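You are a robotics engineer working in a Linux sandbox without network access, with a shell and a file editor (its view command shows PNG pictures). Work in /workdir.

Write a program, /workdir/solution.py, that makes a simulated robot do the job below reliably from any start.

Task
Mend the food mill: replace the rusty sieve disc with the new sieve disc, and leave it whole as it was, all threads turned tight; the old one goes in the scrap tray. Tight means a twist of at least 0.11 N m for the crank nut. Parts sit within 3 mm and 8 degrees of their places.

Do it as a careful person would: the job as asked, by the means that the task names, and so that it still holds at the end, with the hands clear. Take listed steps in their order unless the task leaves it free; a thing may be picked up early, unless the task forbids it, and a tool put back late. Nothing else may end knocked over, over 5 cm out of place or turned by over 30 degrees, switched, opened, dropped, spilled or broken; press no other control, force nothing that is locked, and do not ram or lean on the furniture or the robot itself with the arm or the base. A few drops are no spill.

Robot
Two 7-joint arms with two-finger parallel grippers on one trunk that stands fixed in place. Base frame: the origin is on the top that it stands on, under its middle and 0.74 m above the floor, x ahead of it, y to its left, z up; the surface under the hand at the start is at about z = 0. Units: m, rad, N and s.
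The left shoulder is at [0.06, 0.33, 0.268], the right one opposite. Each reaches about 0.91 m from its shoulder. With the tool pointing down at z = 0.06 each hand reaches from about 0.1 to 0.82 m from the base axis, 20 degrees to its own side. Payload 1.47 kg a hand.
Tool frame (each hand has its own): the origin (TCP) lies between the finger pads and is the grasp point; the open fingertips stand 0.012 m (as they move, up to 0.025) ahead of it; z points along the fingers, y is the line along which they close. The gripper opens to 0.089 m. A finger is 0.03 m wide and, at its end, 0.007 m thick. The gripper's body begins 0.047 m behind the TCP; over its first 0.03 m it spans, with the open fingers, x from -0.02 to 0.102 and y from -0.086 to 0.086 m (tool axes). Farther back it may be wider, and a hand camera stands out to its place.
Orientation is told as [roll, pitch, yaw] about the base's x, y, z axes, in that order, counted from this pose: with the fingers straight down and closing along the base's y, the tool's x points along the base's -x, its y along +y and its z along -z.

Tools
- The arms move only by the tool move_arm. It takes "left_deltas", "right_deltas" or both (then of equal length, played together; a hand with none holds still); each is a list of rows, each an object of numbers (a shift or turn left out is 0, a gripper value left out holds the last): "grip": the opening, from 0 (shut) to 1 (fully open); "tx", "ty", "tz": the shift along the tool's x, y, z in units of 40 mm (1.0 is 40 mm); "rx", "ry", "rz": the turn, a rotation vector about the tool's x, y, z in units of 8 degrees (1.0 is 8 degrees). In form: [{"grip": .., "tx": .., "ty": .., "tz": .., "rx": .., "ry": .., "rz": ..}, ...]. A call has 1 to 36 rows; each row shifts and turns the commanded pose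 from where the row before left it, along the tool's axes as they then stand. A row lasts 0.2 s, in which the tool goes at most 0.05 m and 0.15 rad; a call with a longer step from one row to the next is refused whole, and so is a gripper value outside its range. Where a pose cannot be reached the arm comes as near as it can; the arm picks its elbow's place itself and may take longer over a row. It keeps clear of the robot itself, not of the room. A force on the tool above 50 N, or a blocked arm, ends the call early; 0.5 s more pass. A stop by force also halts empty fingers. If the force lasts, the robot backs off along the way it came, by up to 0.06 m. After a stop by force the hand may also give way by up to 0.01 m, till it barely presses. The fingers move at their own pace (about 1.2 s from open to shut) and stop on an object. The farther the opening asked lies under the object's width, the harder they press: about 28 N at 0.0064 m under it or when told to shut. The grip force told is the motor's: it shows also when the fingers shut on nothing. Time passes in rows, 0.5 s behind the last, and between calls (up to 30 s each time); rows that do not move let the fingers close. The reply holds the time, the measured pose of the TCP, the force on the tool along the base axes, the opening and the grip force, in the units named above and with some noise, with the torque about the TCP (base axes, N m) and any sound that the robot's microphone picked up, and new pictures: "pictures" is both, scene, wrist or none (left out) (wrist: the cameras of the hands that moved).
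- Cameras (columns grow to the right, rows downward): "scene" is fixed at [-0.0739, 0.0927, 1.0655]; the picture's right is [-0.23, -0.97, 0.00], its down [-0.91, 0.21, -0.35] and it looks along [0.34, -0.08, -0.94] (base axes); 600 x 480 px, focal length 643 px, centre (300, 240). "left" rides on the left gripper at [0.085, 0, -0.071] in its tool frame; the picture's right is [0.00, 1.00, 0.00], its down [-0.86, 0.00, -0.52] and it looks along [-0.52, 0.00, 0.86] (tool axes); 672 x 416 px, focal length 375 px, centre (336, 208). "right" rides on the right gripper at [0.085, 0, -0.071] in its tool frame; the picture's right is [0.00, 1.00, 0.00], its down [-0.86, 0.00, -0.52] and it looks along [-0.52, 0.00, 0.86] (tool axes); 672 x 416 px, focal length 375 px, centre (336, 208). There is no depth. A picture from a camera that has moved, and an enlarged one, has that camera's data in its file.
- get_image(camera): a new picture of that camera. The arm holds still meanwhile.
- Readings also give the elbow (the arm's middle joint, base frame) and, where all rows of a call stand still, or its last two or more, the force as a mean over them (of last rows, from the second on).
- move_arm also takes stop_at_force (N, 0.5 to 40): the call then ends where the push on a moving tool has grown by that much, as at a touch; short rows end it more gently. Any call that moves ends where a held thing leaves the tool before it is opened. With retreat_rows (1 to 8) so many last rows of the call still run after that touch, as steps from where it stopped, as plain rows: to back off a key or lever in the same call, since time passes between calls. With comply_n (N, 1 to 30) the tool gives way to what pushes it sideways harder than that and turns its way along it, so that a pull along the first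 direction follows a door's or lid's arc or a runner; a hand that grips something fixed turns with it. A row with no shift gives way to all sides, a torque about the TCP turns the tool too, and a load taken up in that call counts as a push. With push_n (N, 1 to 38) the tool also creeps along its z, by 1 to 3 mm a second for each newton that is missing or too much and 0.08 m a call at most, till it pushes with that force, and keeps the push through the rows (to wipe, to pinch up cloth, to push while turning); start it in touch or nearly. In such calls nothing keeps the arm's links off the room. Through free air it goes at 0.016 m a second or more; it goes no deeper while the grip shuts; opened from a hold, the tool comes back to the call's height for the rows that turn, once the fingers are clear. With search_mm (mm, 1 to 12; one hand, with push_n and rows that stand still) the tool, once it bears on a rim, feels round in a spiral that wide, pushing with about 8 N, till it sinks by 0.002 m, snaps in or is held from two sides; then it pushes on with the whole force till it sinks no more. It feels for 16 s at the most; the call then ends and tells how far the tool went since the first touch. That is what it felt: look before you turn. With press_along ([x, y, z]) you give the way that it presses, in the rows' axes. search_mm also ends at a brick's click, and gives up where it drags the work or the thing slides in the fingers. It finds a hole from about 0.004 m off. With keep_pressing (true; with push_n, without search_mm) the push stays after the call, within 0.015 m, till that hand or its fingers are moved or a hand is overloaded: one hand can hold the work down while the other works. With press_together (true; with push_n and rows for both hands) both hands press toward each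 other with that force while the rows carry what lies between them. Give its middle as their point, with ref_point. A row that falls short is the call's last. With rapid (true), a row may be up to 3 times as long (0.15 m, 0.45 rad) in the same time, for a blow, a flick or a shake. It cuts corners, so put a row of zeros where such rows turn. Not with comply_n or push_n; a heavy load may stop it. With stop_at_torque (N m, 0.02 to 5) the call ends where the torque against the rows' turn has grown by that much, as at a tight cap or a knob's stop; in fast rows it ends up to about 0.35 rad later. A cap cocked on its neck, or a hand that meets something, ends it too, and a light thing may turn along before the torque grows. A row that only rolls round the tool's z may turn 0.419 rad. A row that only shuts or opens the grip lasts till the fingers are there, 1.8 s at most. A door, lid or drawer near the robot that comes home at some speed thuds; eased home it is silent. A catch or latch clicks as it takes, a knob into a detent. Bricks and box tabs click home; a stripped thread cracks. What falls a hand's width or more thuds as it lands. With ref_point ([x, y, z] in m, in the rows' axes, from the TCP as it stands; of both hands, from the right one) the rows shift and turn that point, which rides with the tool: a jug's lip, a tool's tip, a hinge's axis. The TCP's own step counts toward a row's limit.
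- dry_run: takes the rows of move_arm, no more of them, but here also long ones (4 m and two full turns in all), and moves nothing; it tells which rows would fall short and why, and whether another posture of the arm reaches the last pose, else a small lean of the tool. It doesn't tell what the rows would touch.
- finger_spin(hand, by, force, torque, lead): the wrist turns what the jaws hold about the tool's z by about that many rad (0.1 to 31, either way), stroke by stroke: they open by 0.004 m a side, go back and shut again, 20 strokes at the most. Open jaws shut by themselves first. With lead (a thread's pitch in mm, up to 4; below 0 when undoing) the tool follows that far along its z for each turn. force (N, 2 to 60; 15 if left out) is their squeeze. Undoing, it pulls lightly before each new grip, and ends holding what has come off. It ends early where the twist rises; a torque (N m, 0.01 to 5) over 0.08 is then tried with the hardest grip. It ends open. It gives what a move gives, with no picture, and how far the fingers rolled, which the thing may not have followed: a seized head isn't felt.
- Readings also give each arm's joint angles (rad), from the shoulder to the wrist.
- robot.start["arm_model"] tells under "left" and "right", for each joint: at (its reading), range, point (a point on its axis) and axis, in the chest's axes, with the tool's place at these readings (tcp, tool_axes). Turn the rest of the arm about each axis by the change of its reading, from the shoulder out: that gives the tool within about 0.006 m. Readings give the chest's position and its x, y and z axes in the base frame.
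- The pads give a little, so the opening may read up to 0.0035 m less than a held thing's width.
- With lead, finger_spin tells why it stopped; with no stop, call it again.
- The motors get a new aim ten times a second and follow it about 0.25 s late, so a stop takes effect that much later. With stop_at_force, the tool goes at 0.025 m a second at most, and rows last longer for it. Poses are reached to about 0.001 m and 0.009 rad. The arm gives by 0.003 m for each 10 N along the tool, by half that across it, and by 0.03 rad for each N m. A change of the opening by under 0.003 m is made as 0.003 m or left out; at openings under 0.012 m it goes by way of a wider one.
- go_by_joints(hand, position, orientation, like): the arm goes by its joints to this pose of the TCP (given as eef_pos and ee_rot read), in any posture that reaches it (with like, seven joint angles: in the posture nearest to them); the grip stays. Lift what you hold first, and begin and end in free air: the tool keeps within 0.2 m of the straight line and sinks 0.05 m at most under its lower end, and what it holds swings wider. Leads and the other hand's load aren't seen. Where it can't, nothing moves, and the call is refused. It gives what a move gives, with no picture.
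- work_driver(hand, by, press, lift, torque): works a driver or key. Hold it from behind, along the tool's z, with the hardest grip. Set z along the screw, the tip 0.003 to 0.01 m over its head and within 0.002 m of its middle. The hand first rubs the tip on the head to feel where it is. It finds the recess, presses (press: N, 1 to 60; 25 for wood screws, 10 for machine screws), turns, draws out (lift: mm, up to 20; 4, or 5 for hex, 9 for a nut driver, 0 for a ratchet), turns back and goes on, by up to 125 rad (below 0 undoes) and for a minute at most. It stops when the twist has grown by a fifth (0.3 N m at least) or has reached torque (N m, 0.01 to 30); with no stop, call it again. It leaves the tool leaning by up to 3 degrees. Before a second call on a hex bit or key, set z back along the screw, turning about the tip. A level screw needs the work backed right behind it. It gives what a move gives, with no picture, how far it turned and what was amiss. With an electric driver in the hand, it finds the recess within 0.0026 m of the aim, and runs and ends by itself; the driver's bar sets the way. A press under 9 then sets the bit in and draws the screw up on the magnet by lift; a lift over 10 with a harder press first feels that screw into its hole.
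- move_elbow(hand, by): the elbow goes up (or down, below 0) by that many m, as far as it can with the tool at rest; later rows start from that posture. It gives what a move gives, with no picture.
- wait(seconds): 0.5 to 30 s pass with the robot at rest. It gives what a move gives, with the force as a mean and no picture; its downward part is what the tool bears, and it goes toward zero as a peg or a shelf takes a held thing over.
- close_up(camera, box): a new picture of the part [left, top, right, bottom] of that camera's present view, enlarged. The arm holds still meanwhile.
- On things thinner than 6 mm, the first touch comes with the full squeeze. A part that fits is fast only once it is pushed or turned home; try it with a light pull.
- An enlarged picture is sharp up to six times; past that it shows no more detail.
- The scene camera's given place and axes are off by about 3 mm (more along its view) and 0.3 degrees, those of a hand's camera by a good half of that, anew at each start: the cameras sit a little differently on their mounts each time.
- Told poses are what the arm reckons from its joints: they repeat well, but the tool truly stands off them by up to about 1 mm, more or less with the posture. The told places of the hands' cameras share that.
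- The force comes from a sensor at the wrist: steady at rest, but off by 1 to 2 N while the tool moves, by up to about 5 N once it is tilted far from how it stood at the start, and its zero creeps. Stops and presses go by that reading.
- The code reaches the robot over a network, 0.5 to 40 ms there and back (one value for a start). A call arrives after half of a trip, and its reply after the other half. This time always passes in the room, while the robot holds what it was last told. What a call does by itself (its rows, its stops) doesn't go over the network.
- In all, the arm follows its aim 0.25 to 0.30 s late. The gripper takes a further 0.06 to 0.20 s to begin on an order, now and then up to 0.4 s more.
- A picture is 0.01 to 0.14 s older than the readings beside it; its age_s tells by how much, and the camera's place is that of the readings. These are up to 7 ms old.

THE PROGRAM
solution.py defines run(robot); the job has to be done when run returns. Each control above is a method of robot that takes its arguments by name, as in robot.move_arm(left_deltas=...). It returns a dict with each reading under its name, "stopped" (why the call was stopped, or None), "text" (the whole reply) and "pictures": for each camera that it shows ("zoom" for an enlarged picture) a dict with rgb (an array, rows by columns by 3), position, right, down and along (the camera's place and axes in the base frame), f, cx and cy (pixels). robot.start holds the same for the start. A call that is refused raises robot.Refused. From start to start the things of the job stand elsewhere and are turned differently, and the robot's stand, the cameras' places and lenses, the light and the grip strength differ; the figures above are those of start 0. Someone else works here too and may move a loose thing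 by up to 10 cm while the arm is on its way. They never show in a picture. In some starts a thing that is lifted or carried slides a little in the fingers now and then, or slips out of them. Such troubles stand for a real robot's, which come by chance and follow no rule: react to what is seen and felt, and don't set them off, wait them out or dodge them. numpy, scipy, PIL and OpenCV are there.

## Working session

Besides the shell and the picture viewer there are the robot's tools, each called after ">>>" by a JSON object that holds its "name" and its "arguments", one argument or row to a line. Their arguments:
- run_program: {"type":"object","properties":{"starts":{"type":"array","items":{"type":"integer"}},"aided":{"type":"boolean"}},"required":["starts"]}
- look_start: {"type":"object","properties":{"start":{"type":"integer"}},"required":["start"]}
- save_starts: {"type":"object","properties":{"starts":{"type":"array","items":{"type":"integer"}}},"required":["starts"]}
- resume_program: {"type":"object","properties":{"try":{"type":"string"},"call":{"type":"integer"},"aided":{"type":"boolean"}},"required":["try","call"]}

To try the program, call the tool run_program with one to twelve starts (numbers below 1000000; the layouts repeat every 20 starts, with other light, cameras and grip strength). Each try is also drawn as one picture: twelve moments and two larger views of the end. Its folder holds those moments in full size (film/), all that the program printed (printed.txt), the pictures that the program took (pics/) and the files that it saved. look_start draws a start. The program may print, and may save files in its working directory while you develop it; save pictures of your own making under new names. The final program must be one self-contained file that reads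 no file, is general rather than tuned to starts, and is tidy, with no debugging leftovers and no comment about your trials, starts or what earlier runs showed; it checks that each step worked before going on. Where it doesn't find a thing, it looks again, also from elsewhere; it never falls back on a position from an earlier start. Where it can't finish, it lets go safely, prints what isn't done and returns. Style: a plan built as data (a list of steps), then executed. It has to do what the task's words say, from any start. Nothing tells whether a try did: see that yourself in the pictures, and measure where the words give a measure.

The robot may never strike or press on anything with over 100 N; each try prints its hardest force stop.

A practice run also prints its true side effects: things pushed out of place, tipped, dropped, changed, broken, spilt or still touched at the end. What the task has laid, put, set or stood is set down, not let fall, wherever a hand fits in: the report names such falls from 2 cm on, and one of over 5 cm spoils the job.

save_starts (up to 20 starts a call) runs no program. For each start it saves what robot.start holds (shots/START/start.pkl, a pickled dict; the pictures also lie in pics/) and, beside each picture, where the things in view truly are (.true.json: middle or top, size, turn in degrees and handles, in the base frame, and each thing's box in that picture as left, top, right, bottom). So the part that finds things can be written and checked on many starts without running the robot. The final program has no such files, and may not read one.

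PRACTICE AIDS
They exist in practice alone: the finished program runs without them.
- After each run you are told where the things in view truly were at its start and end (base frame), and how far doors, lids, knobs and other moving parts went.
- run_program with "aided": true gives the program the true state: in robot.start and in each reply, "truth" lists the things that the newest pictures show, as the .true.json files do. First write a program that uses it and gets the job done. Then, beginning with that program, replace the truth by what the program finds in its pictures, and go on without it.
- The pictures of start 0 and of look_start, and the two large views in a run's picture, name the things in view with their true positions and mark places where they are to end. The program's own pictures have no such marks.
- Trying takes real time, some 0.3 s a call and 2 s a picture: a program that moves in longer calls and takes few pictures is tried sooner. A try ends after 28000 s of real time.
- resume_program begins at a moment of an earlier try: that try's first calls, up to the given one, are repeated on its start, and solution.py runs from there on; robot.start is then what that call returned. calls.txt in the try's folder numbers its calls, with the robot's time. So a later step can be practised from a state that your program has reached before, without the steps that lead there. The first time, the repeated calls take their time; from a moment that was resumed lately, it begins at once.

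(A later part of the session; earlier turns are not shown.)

>>> {"name": "run_program", "arguments": {
  "starts": [400,401,402,403,404,405,406,407,408,409,410,411],
  "aided": true
}}

```text
start 400: the program ran to its end; ended at 671 s after 341 calls; force stops 0; side effects: none; picture: runs/061_start400/film.png
truly, at the start (base frame, m): food mill bowl middle [0.265, -0.015, 0.059], turned -142.0 degrees; sieve disc middle [0.349, -0.301, 0.01], turned -163.0 degrees; mill paddle middle [0.212, -0.045, 0.07], turned -142.0 degrees; mill crank middle [0.193, -0.059, 0.11], turned -142.0 degrees; crank nut middle [0.219, -0.04, 0.117], turned -142.0 degrees; rusty sieve disc middle [0.219, -0.04, 0.042], turned -142.0 degrees; leaflet middle [0.572, -0.148, 0.133], turned -88.0 degrees; scrap tray middle [0.3, 0.27, 0.01], turned -90.0 degrees
truly, at the end (base frame, m): food mill bowl middle [0.259, -0.016, 0.059], turned -143.0 degrees; mill crank middle [0.189, -0.06, 0.11], turned -140.0 degrees; rusty sieve disc middle [0.3, 0.269, 0.014], turned -105.0 degrees; scrap tray inside top [0.3, 0.27, 0.004], turned -90.0 degrees
[341] The mill is mended.

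start 401: the program ran to its end; ended at 676 s after 357 calls; force stops 0; side effects: none; picture: runs/061_start401/film.png
truly, at the start (base frame, m): food mill bowl middle [0.208, -0.015, 0.059], turned -85.0 degrees; sieve disc middle [0.336, -0.268, 0.01], turned 176.0 degrees; mill paddle middle [0.203, -0.075, 0.07], turned -85.0 degrees; mill crank middle [0.206, -0.099, 0.11], turned -85.0 degrees; crank nut middle [0.203, -0.066, 0.117], turned -85.0 degrees; rusty sieve disc middle [0.203, -0.066, 0.042], turned -85.0 degrees; scrap tray inside top [0.3, 0.27, 0.004], turned -90.0 degrees; leaflet middle [0.601, 0.019, 0.133], turned -109.0 degrees; scrap tray middle [0.3, 0.27, 0.01], turned -90.0 degrees
truly, at the end (base frame, m): food mill bowl middle [0.213, -0.018, 0.059], turned -87.0 degrees; sieve disc middle [0.207, -0.07, 0.042], turned -137.0 degrees; mill paddle middle [0.208, -0.077, 0.07], turned -86.0 degrees; mill crank middle [0.209, -0.101, 0.11], turned -88.0 degrees; crank nut middle [0.207, -0.069, 0.117], turned -85.0 degrees; rusty sieve disc middle [0.301, 0.271, 0.014], turned -51.0 degrees; scrap tray inside top [0.3, 0.27, 0.004], turned -90.0 degrees
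[357] The mill is mended.

start 402: the program ran to its end; ended at 664 s after 350 calls; force stops 0; side effects: none; picture: runs/061_start402/film.png
truly, at the start (base frame, m): food mill bowl middle [0.318, -0.039, 0.059], turned -91.0 degrees; sieve disc middle [0.332, -0.313, 0.01], turned 16.0 degrees; mill paddle middle [0.309, -0.098, 0.07], turned -91.0 degrees; mill crank middle [0.309, -0.122, 0.11], turned -91.0 degrees; crank nut middle [0.309, -0.09, 0.117], turned -91.0 degrees; rusty sieve disc middle [0.309, -0.09, 0.042], turned -91.0 degrees; scrap tray inside top [0.25, 0.32, 0.004], turned -90.0 degrees; leaflet middle [0.592, -0.04, 0.133], turned -96.0 degrees; scrap tray middle [0.25, 0.32, 0.01], turned -90.0 degrees
truly, at the end (base frame, m): food mill bowl middle [0.316, -0.04, 0.059], turned -93.0 degrees; rusty sieve disc middle [0.25, 0.323, 0.014], turned -55.0 degrees; scrap tray inside top [0.25, 0.32, 0.004], turned -90.0 degrees
[350] The mill is mended.

start 403: the program ran to its end; ended at 758 s after 399 calls; force stops 0; side effects: none; picture: runs/061_start403/film.png
truly, at the start (base frame, m): food mill bowl middle [0.247, -0.044, 0.059], turned -110.0 degrees; sieve disc middle [0.303, -0.353, 0.01], turned -136.0 degrees; mill paddle middle [0.219, -0.097, 0.07], turned -110.0 degrees; mill crank middle [0.211, -0.119, 0.11], turned -110.0 degrees; crank nut middle [0.222, -0.089, 0.117], turned -110.0 degrees; rusty sieve disc middle [0.222, -0.089, 0.042], turned -110.0 degrees; scrap tray inside top [0.3, 0.27, 0.004], turned -90.0 degrees; leaflet middle [0.608, -0.1, 0.133], turned -75.0 degrees
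truly, at the end (base frame, m): food mill bowl middle [0.242, -0.044, 0.059], turned -114.0 degrees; sieve disc middle [0.213, -0.087, 0.042], turned -76.0 degrees; mill paddle middle [0.21, -0.095, 0.07], turned -114.0 degrees; mill crank middle [0.201, -0.116, 0.11], turned -115.0 degrees; crank nut middle [0.214, -0.088, 0.117], turned 142.0 degrees; rusty sieve disc middle [0.3, 0.271, 0.014], turned -63.0 degrees; scrap tray inside top [0.3, 0.27, 0.004], turned -90.0 degrees
[117] lift the crank off and lay it aside: the crank is caught
[273] put the crank back: the crank slipped out of the fingers
[399] The mill is mended.

start 404: the program ran to its end; ended at 655 s after 338 calls; force stops 0; side effects: none; picture: runs/061_start404/film.png
truly, at the start (base frame, m): food mill bowl middle [0.317, 0.02, 0.059], turned -95.0 degrees; sieve disc middle [0.338, -0.249, 0.01], turned -3.0 degrees; mill paddle middle [0.303, -0.039, 0.07], turned -95.0 degrees; mill crank middle [0.301, -0.063, 0.11], turned -95.0 degrees; crank nut middle [0.304, -0.031, 0.117], turned -95.0 degrees; rusty sieve disc middle [0.304, -0.031, 0.042], turned -95.0 degrees; scrap tray inside top [0.3, 0.27, 0.004], turned -90.0 degrees; leaflet middle [0.592, -0.022, 0.133], turned -105.0 degrees; scrap tray middle [0.3, 0.27, 0.01], turned -90.0 degrees
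truly, at the end (base frame, m): food mill bowl middle [0.318, 0.018, 0.059], turned -93.0 degrees; sieve disc middle [0.306, -0.033, 0.042], turned 30.0 degrees; mill paddle middle [0.306, -0.041, 0.07], turned -92.0 degrees; mill crank middle [0.305, -0.064, 0.11], turned -94.0 degrees; crank nut middle [0.307, -0.033, 0.117], turned -117.0 degrees; rusty sieve disc middle [0.301, 0.272, 0.014], turned -55.0 degrees; scrap tray inside top [0.3, 0.27, 0.004], turned -90.0 degrees
[338] The mill is mended.

start 405: the program ran to its end; ended at 619 s after 316 calls; force stops 0; side effects: none; picture: runs/061_start405/film.png
truly, at the start (base frame, m): food mill bowl middle [0.38, -0.017, 0.059], turned -60.0 degrees; sieve disc middle [0.197, -0.311, 0.01], turned 17.0 degrees; mill paddle middle [0.402, -0.073, 0.07], turned -60.0 degrees; mill crank middle [0.414, -0.094, 0.11], turned -60.0 degrees; crank nut middle [0.398, -0.066, 0.117], turned -60.0 degrees; rusty sieve disc middle [0.398, -0.066, 0.042], turned -60.0 degrees; scrap tray inside top [0.3, 0.27, 0.004], turned -90.0 degrees; leaflet middle [0.668, -0.004, 0.133], turned -89.0 degrees; scrap tray middle [0.3, 0.27, 0.01], turned -90.0 degrees
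truly, at the end (base frame, m): food mill bowl middle [0.375, -0.018, 0.059], turned -56.0 degrees; sieve disc middle [0.397, -0.065, 0.042], turned 47.0 degrees; mill paddle middle [0.401, -0.072, 0.07], turned -54.0 degrees; mill crank middle [0.415, -0.09, 0.11], turned -55.0 degrees; crank nut middle [0.397, -0.065, 0.117], turned 97.0 degrees; rusty sieve disc middle [0.3, 0.272, 0.014], turned -26.0 degrees; scrap tray inside top [0.3, 0.27, 0.004], turned -90.0 degrees
[316] The mill is mended.

start 406: the program ran to its end; ended at 656 s after 341 calls; force stops 0; side effects: none; picture: runs/061_start406/film.png
truly, at the start (base frame, m): food mill bowl middle [0.342, -0.044, 0.059], turned -89.0 degrees; sieve disc middle [0.241, -0.284, 0.01], turned -93.0 degrees; mill paddle middle [0.334, -0.104, 0.07], turned -89.0 degrees; mill crank middle [0.335, -0.127, 0.11], turned -89.0 degrees; crank nut middle [0.334, -0.095, 0.117], turned -89.0 degrees; rusty sieve disc middle [0.334, -0.095, 0.042], turned -89.0 degrees; scrap tray inside top [0.3, 0.27, 0.004], turned -90.0 degrees; leaflet middle [0.621, -0.071, 0.133], turned -104.0 degrees; scrap tray middle [0.3, 0.27, 0.01], turned -90.0 degrees
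truly, at the end (base frame, m): food mill bowl middle [0.338, -0.044, 0.059], turned -91.0 degrees; sieve disc middle [0.329, -0.095, 0.042], turned -69.0 degrees; mill paddle middle [0.329, -0.103, 0.07], turned -92.0 degrees; rusty sieve disc middle [0.3, 0.272, 0.014], turned -43.0 degrees; scrap tray inside top [0.3, 0.27, 0.004], turned -90.0 degrees
[341] The mill is mended.

start 407: the program ran to its end; ended at 622 s after 321 calls; force stops 0; side effects: none; picture: runs/061_start407/film.png
truly, at the start (base frame, m): food mill bowl middle [0.304, 0.003, 0.059], turned -71.0 degrees; sieve disc middle [0.245, -0.293, 0.01], turned 118.0 degrees; mill paddle middle [0.316, -0.056, 0.07], turned -71.0 degrees; mill crank middle [0.324, -0.078, 0.11], turned -71.0 degrees; crank nut middle [0.313, -0.048, 0.117], turned -71.0 degrees; rusty sieve disc middle [0.313, -0.048, 0.042], turned -71.0 degrees; scrap tray inside top [0.3, 0.27, 0.004], turned -90.0 degrees; scrap tray middle [0.3, 0.27, 0.01], turned -90.0 degrees; leaflet middle [0.652, -0.005, 0.133], turned -95.0 degrees
truly, at the end (base frame, m): food mill bowl middle [0.306, 0.004, 0.059], turned -71.0 degrees; crank nut middle [0.315, -0.048, 0.117], turned 88.0 degrees; rusty sieve disc middle [0.301, 0.272, 0.014], turned -31.0 degrees; scrap tray inside top [0.3, 0.27, 0.004], turned -90.0 degrees
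[321] The mill is mended.

start 408: the program ran to its end; ended at 607 s after 309 calls; force stops 0; side effects: none; picture: runs/061_start408/film.png
truly, at the start (base frame, m): food mill bowl middle [0.379, -0.146, 0.059], turned -75.0 degrees; sieve disc middle [0.209, -0.45, 0.01], turned -15.0 degrees; mill paddle middle [0.386, -0.206, 0.07], turned -75.0 degrees; mill crank middle [0.393, -0.228, 0.11], turned -75.0 degrees; crank nut middle [0.384, -0.197, 0.117], turned -75.0 degrees; rusty sieve disc middle [0.384, -0.197, 0.042], turned -75.0 degrees; scrap tray inside top [0.3, 0.12, 0.004], turned -90.0 degrees; scrap tray middle [0.3, 0.12, 0.01], turned -90.0 degrees; leaflet middle [0.647, -0.24, 0.133], turned -89.0 degrees
truly, at the end (base frame, m): food mill bowl middle [0.38, -0.147, 0.059], turned -76.0 degrees; sieve disc middle [0.384, -0.199, 0.042], turned 44.0 degrees; mill paddle middle [0.387, -0.207, 0.07], turned -74.0 degrees; mill crank middle [0.393, -0.23, 0.111], turned -76.0 degrees; crank nut middle [0.384, -0.199, 0.117], turned 11.0 degrees; rusty sieve disc middle [0.3, 0.122, 0.014], turned -75.0 degrees; scrap tray inside top [0.3, 0.12, 0.004], turned -90.0 degrees
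[309] The mill is mended.

start 409: the program ran to its end; ended at 717 s after 377 calls; force stops 0; side effects: none; picture: runs/061_start409/film.png
truly, at the start (base frame, m): food mill bowl middle [0.321, -0.017, 0.059], turned -90.0 degrees; sieve disc middle [0.227, -0.27, 0.01], turned -167.0 degrees; mill paddle middle [0.313, -0.077, 0.07], turned -90.0 degrees; mill crank middle [0.313, -0.1, 0.11], turned -90.0 degrees; crank nut middle [0.313, -0.068, 0.117], turned -90.0 degrees; rusty sieve disc middle [0.313, -0.068, 0.042], turned -90.0 degrees; scrap tray inside top [0.25, 0.32, 0.004], turned -90.0 degrees; leaflet middle [0.585, 0.006, 0.133], turned -99.0 degrees; scrap tray middle [0.25, 0.32, 0.01], turned -90.0 degrees
truly, at the end (base frame, m): food mill bowl middle [0.32, -0.021, 0.059], turned -91.0 degrees; sieve disc middle [0.31, -0.071, 0.042], turned -140.0 degrees; mill paddle middle [0.311, -0.08, 0.07], turned -89.0 degrees; mill crank middle [0.311, -0.103, 0.111], turned -90.0 degrees; crank nut middle [0.311, -0.072, 0.117], turned 48.0 degrees; rusty sieve disc middle [0.249, 0.32, 0.014], turned 59.0 degrees; scrap tray inside top [0.25, 0.32, 0.004], turned -90.0 degrees
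[182] put the rusty disc in the scrap tray: the rusty sieve disc slipped out of the fingers
[377] The mill is mended.

start 410: the program ran to its end; ended at 750 s after 380 calls; force stops 0; side effects: none; picture: runs/061_start410/film.png
truly, at the start (base frame, m): food mill bowl middle [0.347, 0.112, 0.059], turned -95.0 degrees; sieve disc middle [0.162, -0.181, 0.01], turned -6.0 degrees; mill paddle middle [0.332, 0.053, 0.07], turned -95.0 degrees; mill crank middle [0.331, 0.03, 0.11], turned -95.0 degrees; crank nut middle [0.334, 0.062, 0.117], turned -95.0 degrees; rusty sieve disc middle [0.334, 0.062, 0.042], turned -95.0 degrees; scrap tray inside top [0.3, 0.37, 0.004], turned -90.0 degrees; scrap tray middle [0.3, 0.37, 0.01], turned -90.0 degrees; leaflet middle [0.615, 0.063, 0.133], turned -97.0 degrees
truly, at the end (base frame, m): food mill bowl middle [0.347, 0.11, 0.059], turned -97.0 degrees; sieve disc middle [0.332, 0.06, 0.042], turned 0.0 degrees; mill paddle middle [0.331, 0.052, 0.07], turned -94.0 degrees; mill crank middle [0.329, 0.029, 0.11], turned -96.0 degrees; crank nut middle [0.332, 0.06, 0.117], turned 137.0 degrees; rusty sieve disc middle [0.3, 0.37, 0.014], turned 119.0 degrees; scrap tray inside top [0.3, 0.37, 0.004], turned -90.0 degrees; scrap tray middle [0.3, 0.37, 0.01], turned -90.0 degrees
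[168] put the rusty disc in the scrap tray: the rusty sieve disc slipped out of the fingers
[243] put the paddle back: the paddle slipped out of the fingers
[380] The mill is mended.

start 411: the program ran to its end; ended at 622 s after 319 calls; force stops 0; side effects: none; picture: runs/061_start411/film.png
truly, at the start (base frame, m): food mill bowl middle [0.263, 0.015, 0.059], turned -96.0 degrees; sieve disc middle [0.296, -0.238, 0.01], turned -105.0 degrees; mill paddle middle [0.248, -0.044, 0.07], turned -96.0 degrees; mill crank middle [0.246, -0.067, 0.11], turned -96.0 degrees; crank nut middle [0.249, -0.035, 0.117], turned -96.0 degrees; rusty sieve disc middle [0.249, -0.035, 0.042], turned -96.0 degrees; scrap tray inside top [0.3, 0.27, 0.004], turned -90.0 degrees; scrap tray middle [0.3, 0.27, 0.01], turned -90.0 degrees; leaflet middle [0.646, 0.01, 0.133], turned -81.0 degrees
truly, at the end (base frame, m): food mill bowl middle [0.263, 0.013, 0.059], turned -96.0 degrees; sieve disc middle [0.249, -0.038, 0.042], turned -60.0 degrees; mill paddle middle [0.249, -0.046, 0.07], turned -94.0 degrees; mill crank middle [0.247, -0.069, 0.11], turned -96.0 degrees; crank nut middle [0.249, -0.038, 0.117], turned 69.0 degrees; rusty sieve disc middle [0.3, 0.271, 0.014], turned -42.0 degrees; scrap tray inside top [0.3, 0.27, 0.004], turned -90.0 degrees
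[319] The mill is mended.
```

```bash
cd /workdir; ls; ls runs | tail -20; grep -n drag runs/061_start403/log.txt | head -20
```

```text
a.png
aided1.py
b.png
build.py
c0.txt
c1.txt
dev.py
devhooks.py
e1.py
e2.py
e3.py
ed.py
ends.sh
f.sh
found.pkl
h0.pkl
h1.pkl
joints.py
lastv.py
lg.sh
m0.png
m1.png
m2l.pkl
m2left.pkl
m2r.pkl
m2right.pkl
m9r.pkl
mj2.pkl
mj9.pkl
mont.py
mot1.py
n0.txt
n1.txt
old
pics
runs
shots
solution.py
src
start0
t1.py
t10.py
t11.py
t12.py
t13.py
t14.py
t15.py
t16.py
t17.py
t18.py
t19.py
t2.py
t20.py
t21.py
t22.py
t23.py
t24.py
t25.py
t26.py
t27.py
t28.py
t29.py
t3.py
t4.py
t5.py
t6.py
t7.py
t8.py
t9.py
x1.py
x2.py
x3.py
x4.py
x5.py
xb.py
xdrop.py
xhoist.py
xloop.py
xpost.py
yaws.py
058_start5
059_start300
060_start1
060_start10
060_start13
060_start19
060_start2
060_start7
061_start400
061_start401
061_start402
061_start403
061_start404
061_start405
061_start406
061_start407
061_start408
061_start409
061_start410
061_start411
83:  [117 217s] drag [ 0.213  -0.0939  0.126 ] [ 0.2131 -0.0939  0.1983] [0.3, -0.2, 0.1] 0.0328
185:  [259 486s] drag [ 0.2159 -0.088   0.0993] [ 0.2158 -0.0885  0.0969] [-0.4, -0.5, 0.5] 0.0221
222:  [305 569s] drag [ 0.2156 -0.0866  0.1228] [ 0.2159 -0.0874  0.1196] [-0.2, -0.3, 0.2] 0.0328
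223:  [306 570s] drag [ 0.2155 -0.0863  0.1229] [ 0.2159 -0.0874  0.1196] [-0.3, -0.4, 0.4] 0.0328
```

```bash
cd /workdir; wc -l src/*; cat build.py
```

```text
   116 src/a_head.py
   103 src/b_shape.py
   236 src/c_things.py
   231 src/d_view.py
   322 src/e_find.py
   367 src/f_hand.py
    76 src/g_table.py
   258 src/h_scene.py
   255 src/i_handling.py
   242 src/j_job.py
    58 src/k_plan.py
  2264 total
import glob, sys, re
s=''.join(open(f).read() for f in sorted(glob.glob('/workdir/src/*.py')))
if 'final' in sys.argv: s=''.join(l for l in s.splitlines(True) if not l.rstrip().endswith('#D'))
else:
    s+=open('/workdir/devhooks.py').read()
    for f in sys.argv[1:]:
        s+= "\n_RESUME = %r\n" % open(f).read() if f.endswith('.txt') else open(f).read()
compile(s,'solution.py','exec'); open('/workdir/solution.py','w').write(s); print(len(s.splitlines()),'lines')
```

```bash
cd /workdir; cat src/a_head.py src/i_handling.py
```

```text
"""Mends the food mill: takes it apart, swaps the sieve disc and builds it up again.

Everything is found in the pictures of the hand cameras, by fitting edge models of the things.
Units are m, rad, N and s; places are in the robot's base frame. A hand's frame has its origin
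at the TCP and the base's axes when the fingers point down: z runs from the fingers to the wrist,
y is the line along which they close, and the camera stands out towards -x.
"""
import copy
import re
from contextlib import suppress
from dataclasses import dataclass, field, replace
from functools import cache, cached_property
from itertools import chain

import cv2
import numpy as np
from scipy.spatial import ConvexHull
from scipy.spatial.transform import Rotation

UP = np.array([0.0, 0.0, 1.0])


class Trouble(Exception):
    """Something did not go as planned; the step may be tried again."""


# ---------------------------------------------------------------- geometry

def wrap(angle, period=2 * np.pi):
    return (angle + period / 2) % period - period / 2


def heading(angle):
    return np.array([np.cos(angle), np.sin(angle), 0.0])


def turned(vector):
    return Rotation.from_rotvec(vector).as_matrix()


def at_height(point, z):
    return np.array([point[0], point[1], z])


def apart(a, b):
    """Distance of two places as seen from above."""
    return float(np.hypot(a[0] - b[0], a[1] - b[1]))


def ring(radius, z, count, x=0.0):
    angles = (np.arange(count) + 0.5) * 2 * np.pi / count
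    return np.c_[x + radius * np.cos(angles), radius * np.sin(angles), np.full(count, z)]


def lattice(low, high, step):
    """Points that fill a box, at most step apart."""
    axes = [np.linspace(a, b, int(np.ceil(abs(b - a) / step)) + 1) for a, b in zip(low, high)]
    return np.stack(np.meshgrid(*axes), -1).reshape(-1, 3)


def spread_out(points, count):
    """The indices of so many of the points, each as far as can be from those before it."""
    chosen, gaps = [], np.full(len(points), np.inf)
    for _ in range(count):
        chosen.append(gaps.argmax())
        gaps = np.minimum(gaps, np.linalg.norm(points - points[chosen[-1]], axis=1))
    return chosen


@dataclass
class Pose:
    p: np.ndarray = field(default_factory=lambda: np.zeros(3))
    R: np.ndarray = field(default_factory=lambda: np.eye(3))

    @staticmethod
    def at(point, yaw=0.0, pitch=0.0):
        return Pose(np.array(point, float), turned(yaw * UP) @ turned([0, pitch, 0]))

    def __matmul__(self, other):
        return Pose(self.p + self.R @ other.p, self.R @ other.R)

    def inverse(self):
        return Pose(-self.R.T @ self.p, self.R.T)

    def apply(self, points):
        return np.asarray(points) @ self.R.T + self.p

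    def raised(self, by):
        return Pose(self.p + by * UP, self.R)

    def backed(self, by):
        """Shifted along its own z."""
        return Pose(self.p + by * self.R[:, 2], self.R)

    def nudged(self, step, pivot):
        """Shifted by step[:3] and turned by step[3:] (outer axes) about a point of its own."""
        R = turned(step[3:]) @ self.R
        return Pose(self.apply(pivot) + step[:3] - R @ pivot, R)

    def angle_to(self, other):
        return float(np.arccos(np.clip((np.trace(self.R.T @ other.R) - 1) / 2, -1, 1)))

    @property
    def yaw(self):
        return float(np.arctan2(self.R[1, 0] - self.R[0, 1], self.R[0, 0] + self.R[1, 1]))

    @property
    def lean(self):
        """The turn that is left without the yaw, as a rotation vector."""
        return Rotation.from_matrix(turned(-self.yaw * UP) @ self.R).as_rotvec()

    @property
    def tilt(self):
        return float(np.arccos(np.clip(self.R[2, 2], -1, 1)))


# ---------------------------------------------------------------- taking parts and putting them down

PALM_Z = 0.072          # the TCP's height where the palm touches the post
HOLD_DOWN, EASE_OFF = lift_row(-0.0012), lift_row(0.0012)   # a push on the nut keeps the mill from turning along


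class Handling(Scene):
    """Takes parts from wherever they are, and sets them down."""

    def __init__(self, robot):
        super().__init__(robot)
        self.free_turn = 0.0    # how far the nut can surely be turned before it bears

    # -------- choosing

    @staticmethod
    def first_in_reach(hand, options, limit):
        """Of the options (cost, poses to go through, choice), the cheapest choice that the arm can carry out."""
        failed = []
        for cost, poses, choice in sorted(options, key=lambda option: option[0]):
            if cost > limit or len(failed) > 24:
                break
            if all(poses[0].angle_to(pose) > 0.16 or apart(poses[0].p, pose.p) > 0.07 for pose in failed):
                if hand.reaches(*poses):
                    note('chosen', hand.name, cost, len(options), len(failed), poses[-1].p, np.degrees(poses[-1].lean), hand.roll_for(poses[-1].p, poses[-1].yaw))  #D
                    return choice
                failed.append(poses[0])
        note('none', hand.name, len(options), len(failed), min([option[0] for option in options], default=0))  #D
        return None

    def poised(self, grasp):
        """The pose from which the hand comes at a part, along its fingers."""
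        return grasp.backed(max(0.055, (0.175 if self.over_mill(grasp.p) else 0.095) - grasp.p[2]))

    def ways_to_take(self, hand, part, holds):
        pose, seat, relief = self.pose_of(part), self.mill @ self.seats[part], self.relief(but=part)
        all_clear = part in self.fitted and not self.neighbours(part, 0.05)
        for hold in holds:
            grasp = hold.grasp(pose)
            if grasp.tilt > 1.15 or part in self.fitted and hold.pose.tilt > 0.01:
                continue
            cost = hold.cost + hand.strain(grasp) + 10 * max(0.0, -hold.pose.apply(part.shape.middle)[0]) * (part is CRANK)
            if part.period and part.is_held_true(hold.pose):
                cost += max(0.0, abs(hand.roll_for(seat.p, seat.yaw - hold.pose.yaw) - np.pi) - 2.2)
            for extra, variant in ((0.0, hold), (0.6, replace(hold, spread=0.009))):
                if not all_clear:
                    extra += relief.crowding(grasp.apply(swept_hull(variant.opening, hold.width)))
                if extra < np.inf and (part in self.fitted or fits_round(hold.pose.apply(part.shape.cloud), variant)):
                    yield cost + extra, (self.poised(grasp), grasp), variant
                    break

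    def choose_hold(self, part, may_uncover):
        """The hand to take the part with, and its hold: if possible one that the part can be fitted with."""
        hands = (self.left, self.right) if part is OLD_DISC else (self.right, self.left)
        for askew in (False, True):
            for hand in hands:
                if apart(self.pose_of(part).p, hand.base) < 0.8:
                    self.use(hand)
                    options = list(self.ways_to_take(hand, part, part.all_holds if askew else part.true_holds))
                    hold = self.first_in_reach(hand, options, 9 if askew else 1.5)
                    if hold:
                        return hand, hold
        if may_uncover and part in self.lying and self.uncover(part):
            return self.choose_hold(part, may_uncover)
        self.left.tried, self.right.tried = [], []
        if part in self.lying:
            self.lose(part, self.lying[part])
        raise Trouble(f'there is no way to take the {part.name}')

    def uncover(self, part):
        """Lays aside what keeps the fingers from a fallen part, which may come along with it; tells whether there was such a thing."""
        covers = [other for other in self.neighbours(part, part.radius + 0.03) if other is not TRAY]
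        if in_bowl(self.middle_of(part) - self.mill.p, 0.0):
            covers += sorted(self.fitted, key=lambda other: -other.seat_z)
        if covers:
            hand = self.fetch(covers[0], may_uncover=False)
            self.lose(part, self.lying[part])
            self.park(hand)
            self.seek(part)
        return bool(covers)

    def spot_for(self, hand):
        """A free place for the held part: near the mill, in easy reach, and away from all that is tall or unknown."""
        spots = self.table.grid.reshape(-1, 3)
        way = self.mill.p + np.linspace(0.2, 1.0, 6)[:, None, None] * (spots - self.mill.p)
        room, headroom = self.table.room(self.footprints())(spots), self.table.headroom()(way)
        hand_room = self.table.room(self.footprints(tall_only=True) + [(foot, 0.1) for foot in ROBOT_FEET])(spots)
        lacks = [(12, hand.part.radius + 0.05 - room), (5, 0.13 - hand_room), (0.7 if hand.hold.tilt < 0.5 else 4, 0.2 - hand_room),
                 (2, HAND_RADIUS + 0.1 - headroom[-1]), (3, HAND_RADIUS + 0.01 - headroom.min(axis=0))]
        cost = np.linalg.norm(spots - self.mill.p, axis=1) + 5 * hand.discomfort(spots)
        cost += sum(weight * np.maximum(0, lack) for weight, lack in lacks)
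        log_map(self, spots[cost.argmin()], cost.min())  #D
        return spots[cost.argmin()]

    def placing(self, hand, spot):
        """The hand's pose that sets its part on the spot, as nearly upright as the hand can lean."""
        hold, shape, relief = hand.hold, hand.part.shape, self.relief()
        righting = np.cross(hold.R[:, 2], UP)
        righting *= hold.tilt / max(np.linalg.norm(righting), 1e-9)
        cloud, body, options = hold.apply(shape.cloud), hull(round(hand.opening + 0.016, 3)), []
        for angle in np.arange(hold.tilt, -1e-6, -0.08):
            lean = turned(righting * angle / max(hold.tilt, 1e-9))
            under_part, under_hand = -(cloud @ lean[2]).min(), -(body @ lean[2]).min()
            fall = max(0.0, under_hand - under_part)
            if fall > 0.01 or angle > 1.15:
                continue
            for roll in np.arange(0.6, 5.75, 0.15):
                R = turned(hand.yaw_for(spot, roll) * UP) @ lean
                pose = Pose(at_height(spot - R @ hold.apply(shape.middle), spot[2] + under_part + fall), R)
                cost = 2 * (hold.tilt - angle) + 20 * fall + hand.strain(pose) + relief.crowding(pose.apply(body))
                options.append((cost, (pose.raised(0.09), pose), pose))
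        pose = self.first_in_reach(hand, options, 9)
        if pose is None:
            raise Trouble(f'there is no way to set the {hand.part.name} down at {spot.round(2)}')
        return pose

    # -------- taking a part

    def fetch(self, part, may_uncover=True):
        """Gets the part into a hand, from the mill or from where it lies; gives that hand."""
        for _ in range(5):
            hand, hold = self.choose_hold(part, may_uncover)
            grip = self.grip_by_sight if part in self.fitted or stands(self.lying[part]) else self.grip_by_feel
            pose = grip(hand, part, hold)
            if pose is not None:
                break
        else:
            raise Trouble(f'the {part.name} does not stay in its place')
        if part is NUT and part in self.fitted:
            self.unscrew(hand)
            pose = hand.pose @ hold.pose
        hand.part, hand.hold = part, hand.pose.inverse() @ pose
        hand.hold.p[1] = hold.pose.p[1]
        self.forget(part)
        hand.rise(by_feel=pose.p[2] > 0.002)
        return hand

    def grip_by_sight(self, hand, part, hold):
        """Comes down round the part, centres the fingers on it and shuts them; gives its pose, or None if it has moved."""
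        hand.travel(self.poised(hold.grasp(self.pose_of(part))), opening=hold.opening)
        view = self.look(hand)
        if self.track(hand, view, part) > 0.012:
            return None
        if part is CRANK and part in self.fitted:
            self.see_in_place(hand, view, part, loose=True)
        grasp = hold.grasp(self.pose_of(part))
        hand.settle(self.poised(grasp), 0.001)
        on_palm = part in self.fitted and grasp.p[2] < PALM_Z
        if hand.feel(grasp, 3, slowly=0.014 if on_palm else 0.004) and not (on_palm and hand.pose.p[2] < PALM_Z + 0.002):
            hand.tried.append(self.poised(grasp))
            raise Trouble(f'the hand met something on its way down to the {part.name}')
        hand.play([STILL])
        pose = self.see_in_place(hand, self.look(hand), part, loose=part is CRANK and part in self.fitted)
        off = (hand.pose.inverse() @ hold.grasp(pose)).p * (1, 1, 0)
        if np.linalg.norm(off) > 0.0012:
            hand.go(Pose(hand.pose.apply(off), hand.pose.R))
        hand.shut_on(part, hold.width)
        return pose

    def grip_by_feel(self, hand, part, hold):
        """Takes a part that lies askew. A touch may shift it, so it counts as lost until it is held."""
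        pose = self.lying[part]
        grasp = hold.grasp(pose)
        self.lose(part, pose)
        hand.tried.append(self.poised(grasp))
        hand.travel(self.poised(grasp), opening=hold.opening)
        hand.settle(self.poised(grasp), 0.001)
        if not hand.slide(grasp, 3, slowly=0.016):
            note('touched', np.linalg.norm(hand.pose.p - grasp.p), hand.reading('force'))  #D
            if np.linalg.norm(hand.pose.p - grasp.p) > 0.005:
                raise Trouble(f'the hand met something on its way to the {part.name}')
            hand.play([lift_row(0.002)])
        if hold.slant:      # it comes into line only as it is lifted
            hand.play([grip_row(0.0)] + hand.rows_through(hand.path(hand.pose, hand.pose.backed(0.02).raised(0.07), 0.006)))
        hand.shut_on(part, hold.width)
        del self.lost[part]
        return hand.pose @ hold.pose if hold.slant else pose

    def nut_turned(self, angle):
        self.fitted[NUT] = Pose(max(NUT.seat_z, self.fitted[NUT].p[2] + PITCH * angle / (2 * np.pi)) * UP)
        self.free_turn = max(0.0, self.free_turn + angle)

    def regrip_nut(self, hand, direction):
        hand.regrip(self.fitted[NUT].p[2] - NUT.true_holds[0].pose.p[2] + 0.0006, direction)

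    def unscrew(self, hand):
        """Turns the gripped nut stroke by stroke, until a light pull shows it to be off its thread."""
        self.nut_turned(0.0)
        if self.fitted[NUT].p[2] > POST_TOP - 0.005 and not hand.tug():
            return
        if hand.room_to_turn(1) < 2.5:
            self.regrip_nut(hand, 1)
        hand.play([HOLD_DOWN] + roll_rows(1.4, 0.06, PITCH) + [EASE_OFF])
        note('loosened', hand.pose.p, hand.reading('force'), hand.twist)  #D
        for _ in range(16):
            angle = hand.room_to_turn(1)
            hand.play(roll_rows(angle, 0.41, PITCH) + [STILL])
            note('undo', self.free_turn, hand.pose.p, hand.reading('force'), hand.opening, hand.wrist)  #D
            if not hand.tug():
                return
            hand.play(roll_rows(-0.4, 0.41, PITCH))     # so that it is not let go on the very end of its thread
            self.nut_turned(angle - 0.4)
            self.regrip_nut(hand, 1)
        raise Trouble('the nut does not come off')

    # -------- putting a part down

    def set_down(self, hand, spot, hold_seen):
        """Lowers the held part by feel until it bears, lets go and looks how it has come to rest."""
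        part, target = hand.part, self.placing(hand, spot)
        if hand.pose.angle_to(target) > 0.5 or apart(hand.pose.p, target.p) > 0.07:
            hand.travel(target.raised(0.09))
        hand.go(Pose(at_height(target.p, hand.pose.p[2]), target.R))
        bears = hand.feel(target.raised(-0.025), 3, slowly=0.035, crawl=0.0025)
        note('contact', bears, hand.pose.p[2] - target.p[2], np.degrees((hand.pose @ hand.hold).tilt))  #D
        if hold_seen and (not bears or hand.pose.p[2] > target.p[2] + 0.016):
            raise Trouble(f'the {part.name} did not come to stand')
        pose = Pose(at_height(hand.pose.p, target.p[2]), hand.pose.R) @ hand.hold
        hand.let_go()
        self.lose(part, pose)
        hand.go(hand.pose.backed(0.07), step=0.02)
        if hold_seen and pose.tilt < 0.12 and target.tilt < 0.35:
            self.put(part, Pose.at(at_height(pose.p, 0.0), pose.yaw))
            self.track(hand, self.look(hand), part)
        else:
            self.seek(part)

    def park(self, hand):
        """Sets the held part down on a free place."""
        part, spot = hand.part, self.spot_for(hand)
        self.shunned.append(spot)       # until it has proved good
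        hand.travel(self.placing(hand, spot).raised(0.09))
        view = self.look(hand)
        hold_seen = self.see_hold(hand, view) and not self.lost       # a lost part may hang on the held one
        ground = spot + np.vstack([ring(share * (part.radius + 0.015), 0.0, 24) for share in (0.3, 0.55, 0.8, 1.0)])
        held = hand.pose @ hand.hold
        ground = ground[view.open_to(ground, [(part.shape, Pose(held.p + shift, held.R)) for shift in ring(0.005, 0.0, 6)])]
        note('ground', len(ground), view.shows_table(ground).sum())  #D
        if hold_seen and np.count_nonzero(~view.shows_table(ground)) > 12:
            raise Trouble('something lies on the chosen place')
        self.set_down(hand, spot, hold_seen)
        self.shunned.pop()

    def is_scrapped(self, part):
        return part is OLD_DISC and part in self.lying and self.over_tray(self.lying[part].p, 0.054) and self.middle_of(part)[2] < 0.025

    def lay_aside(self, part):
        """Gets the part to stand upright on the open table; one that has fallen over may take several rounds."""
        for _ in range(6):
            if self.is_scrapped(part) or part in self.lying and stands(self.lying[part]) and not self.neighbours(part, 0.0):
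                return
            self.park(self.fetch(part))
        raise Trouble(f'the {part.name} does not come to stand upright')
```

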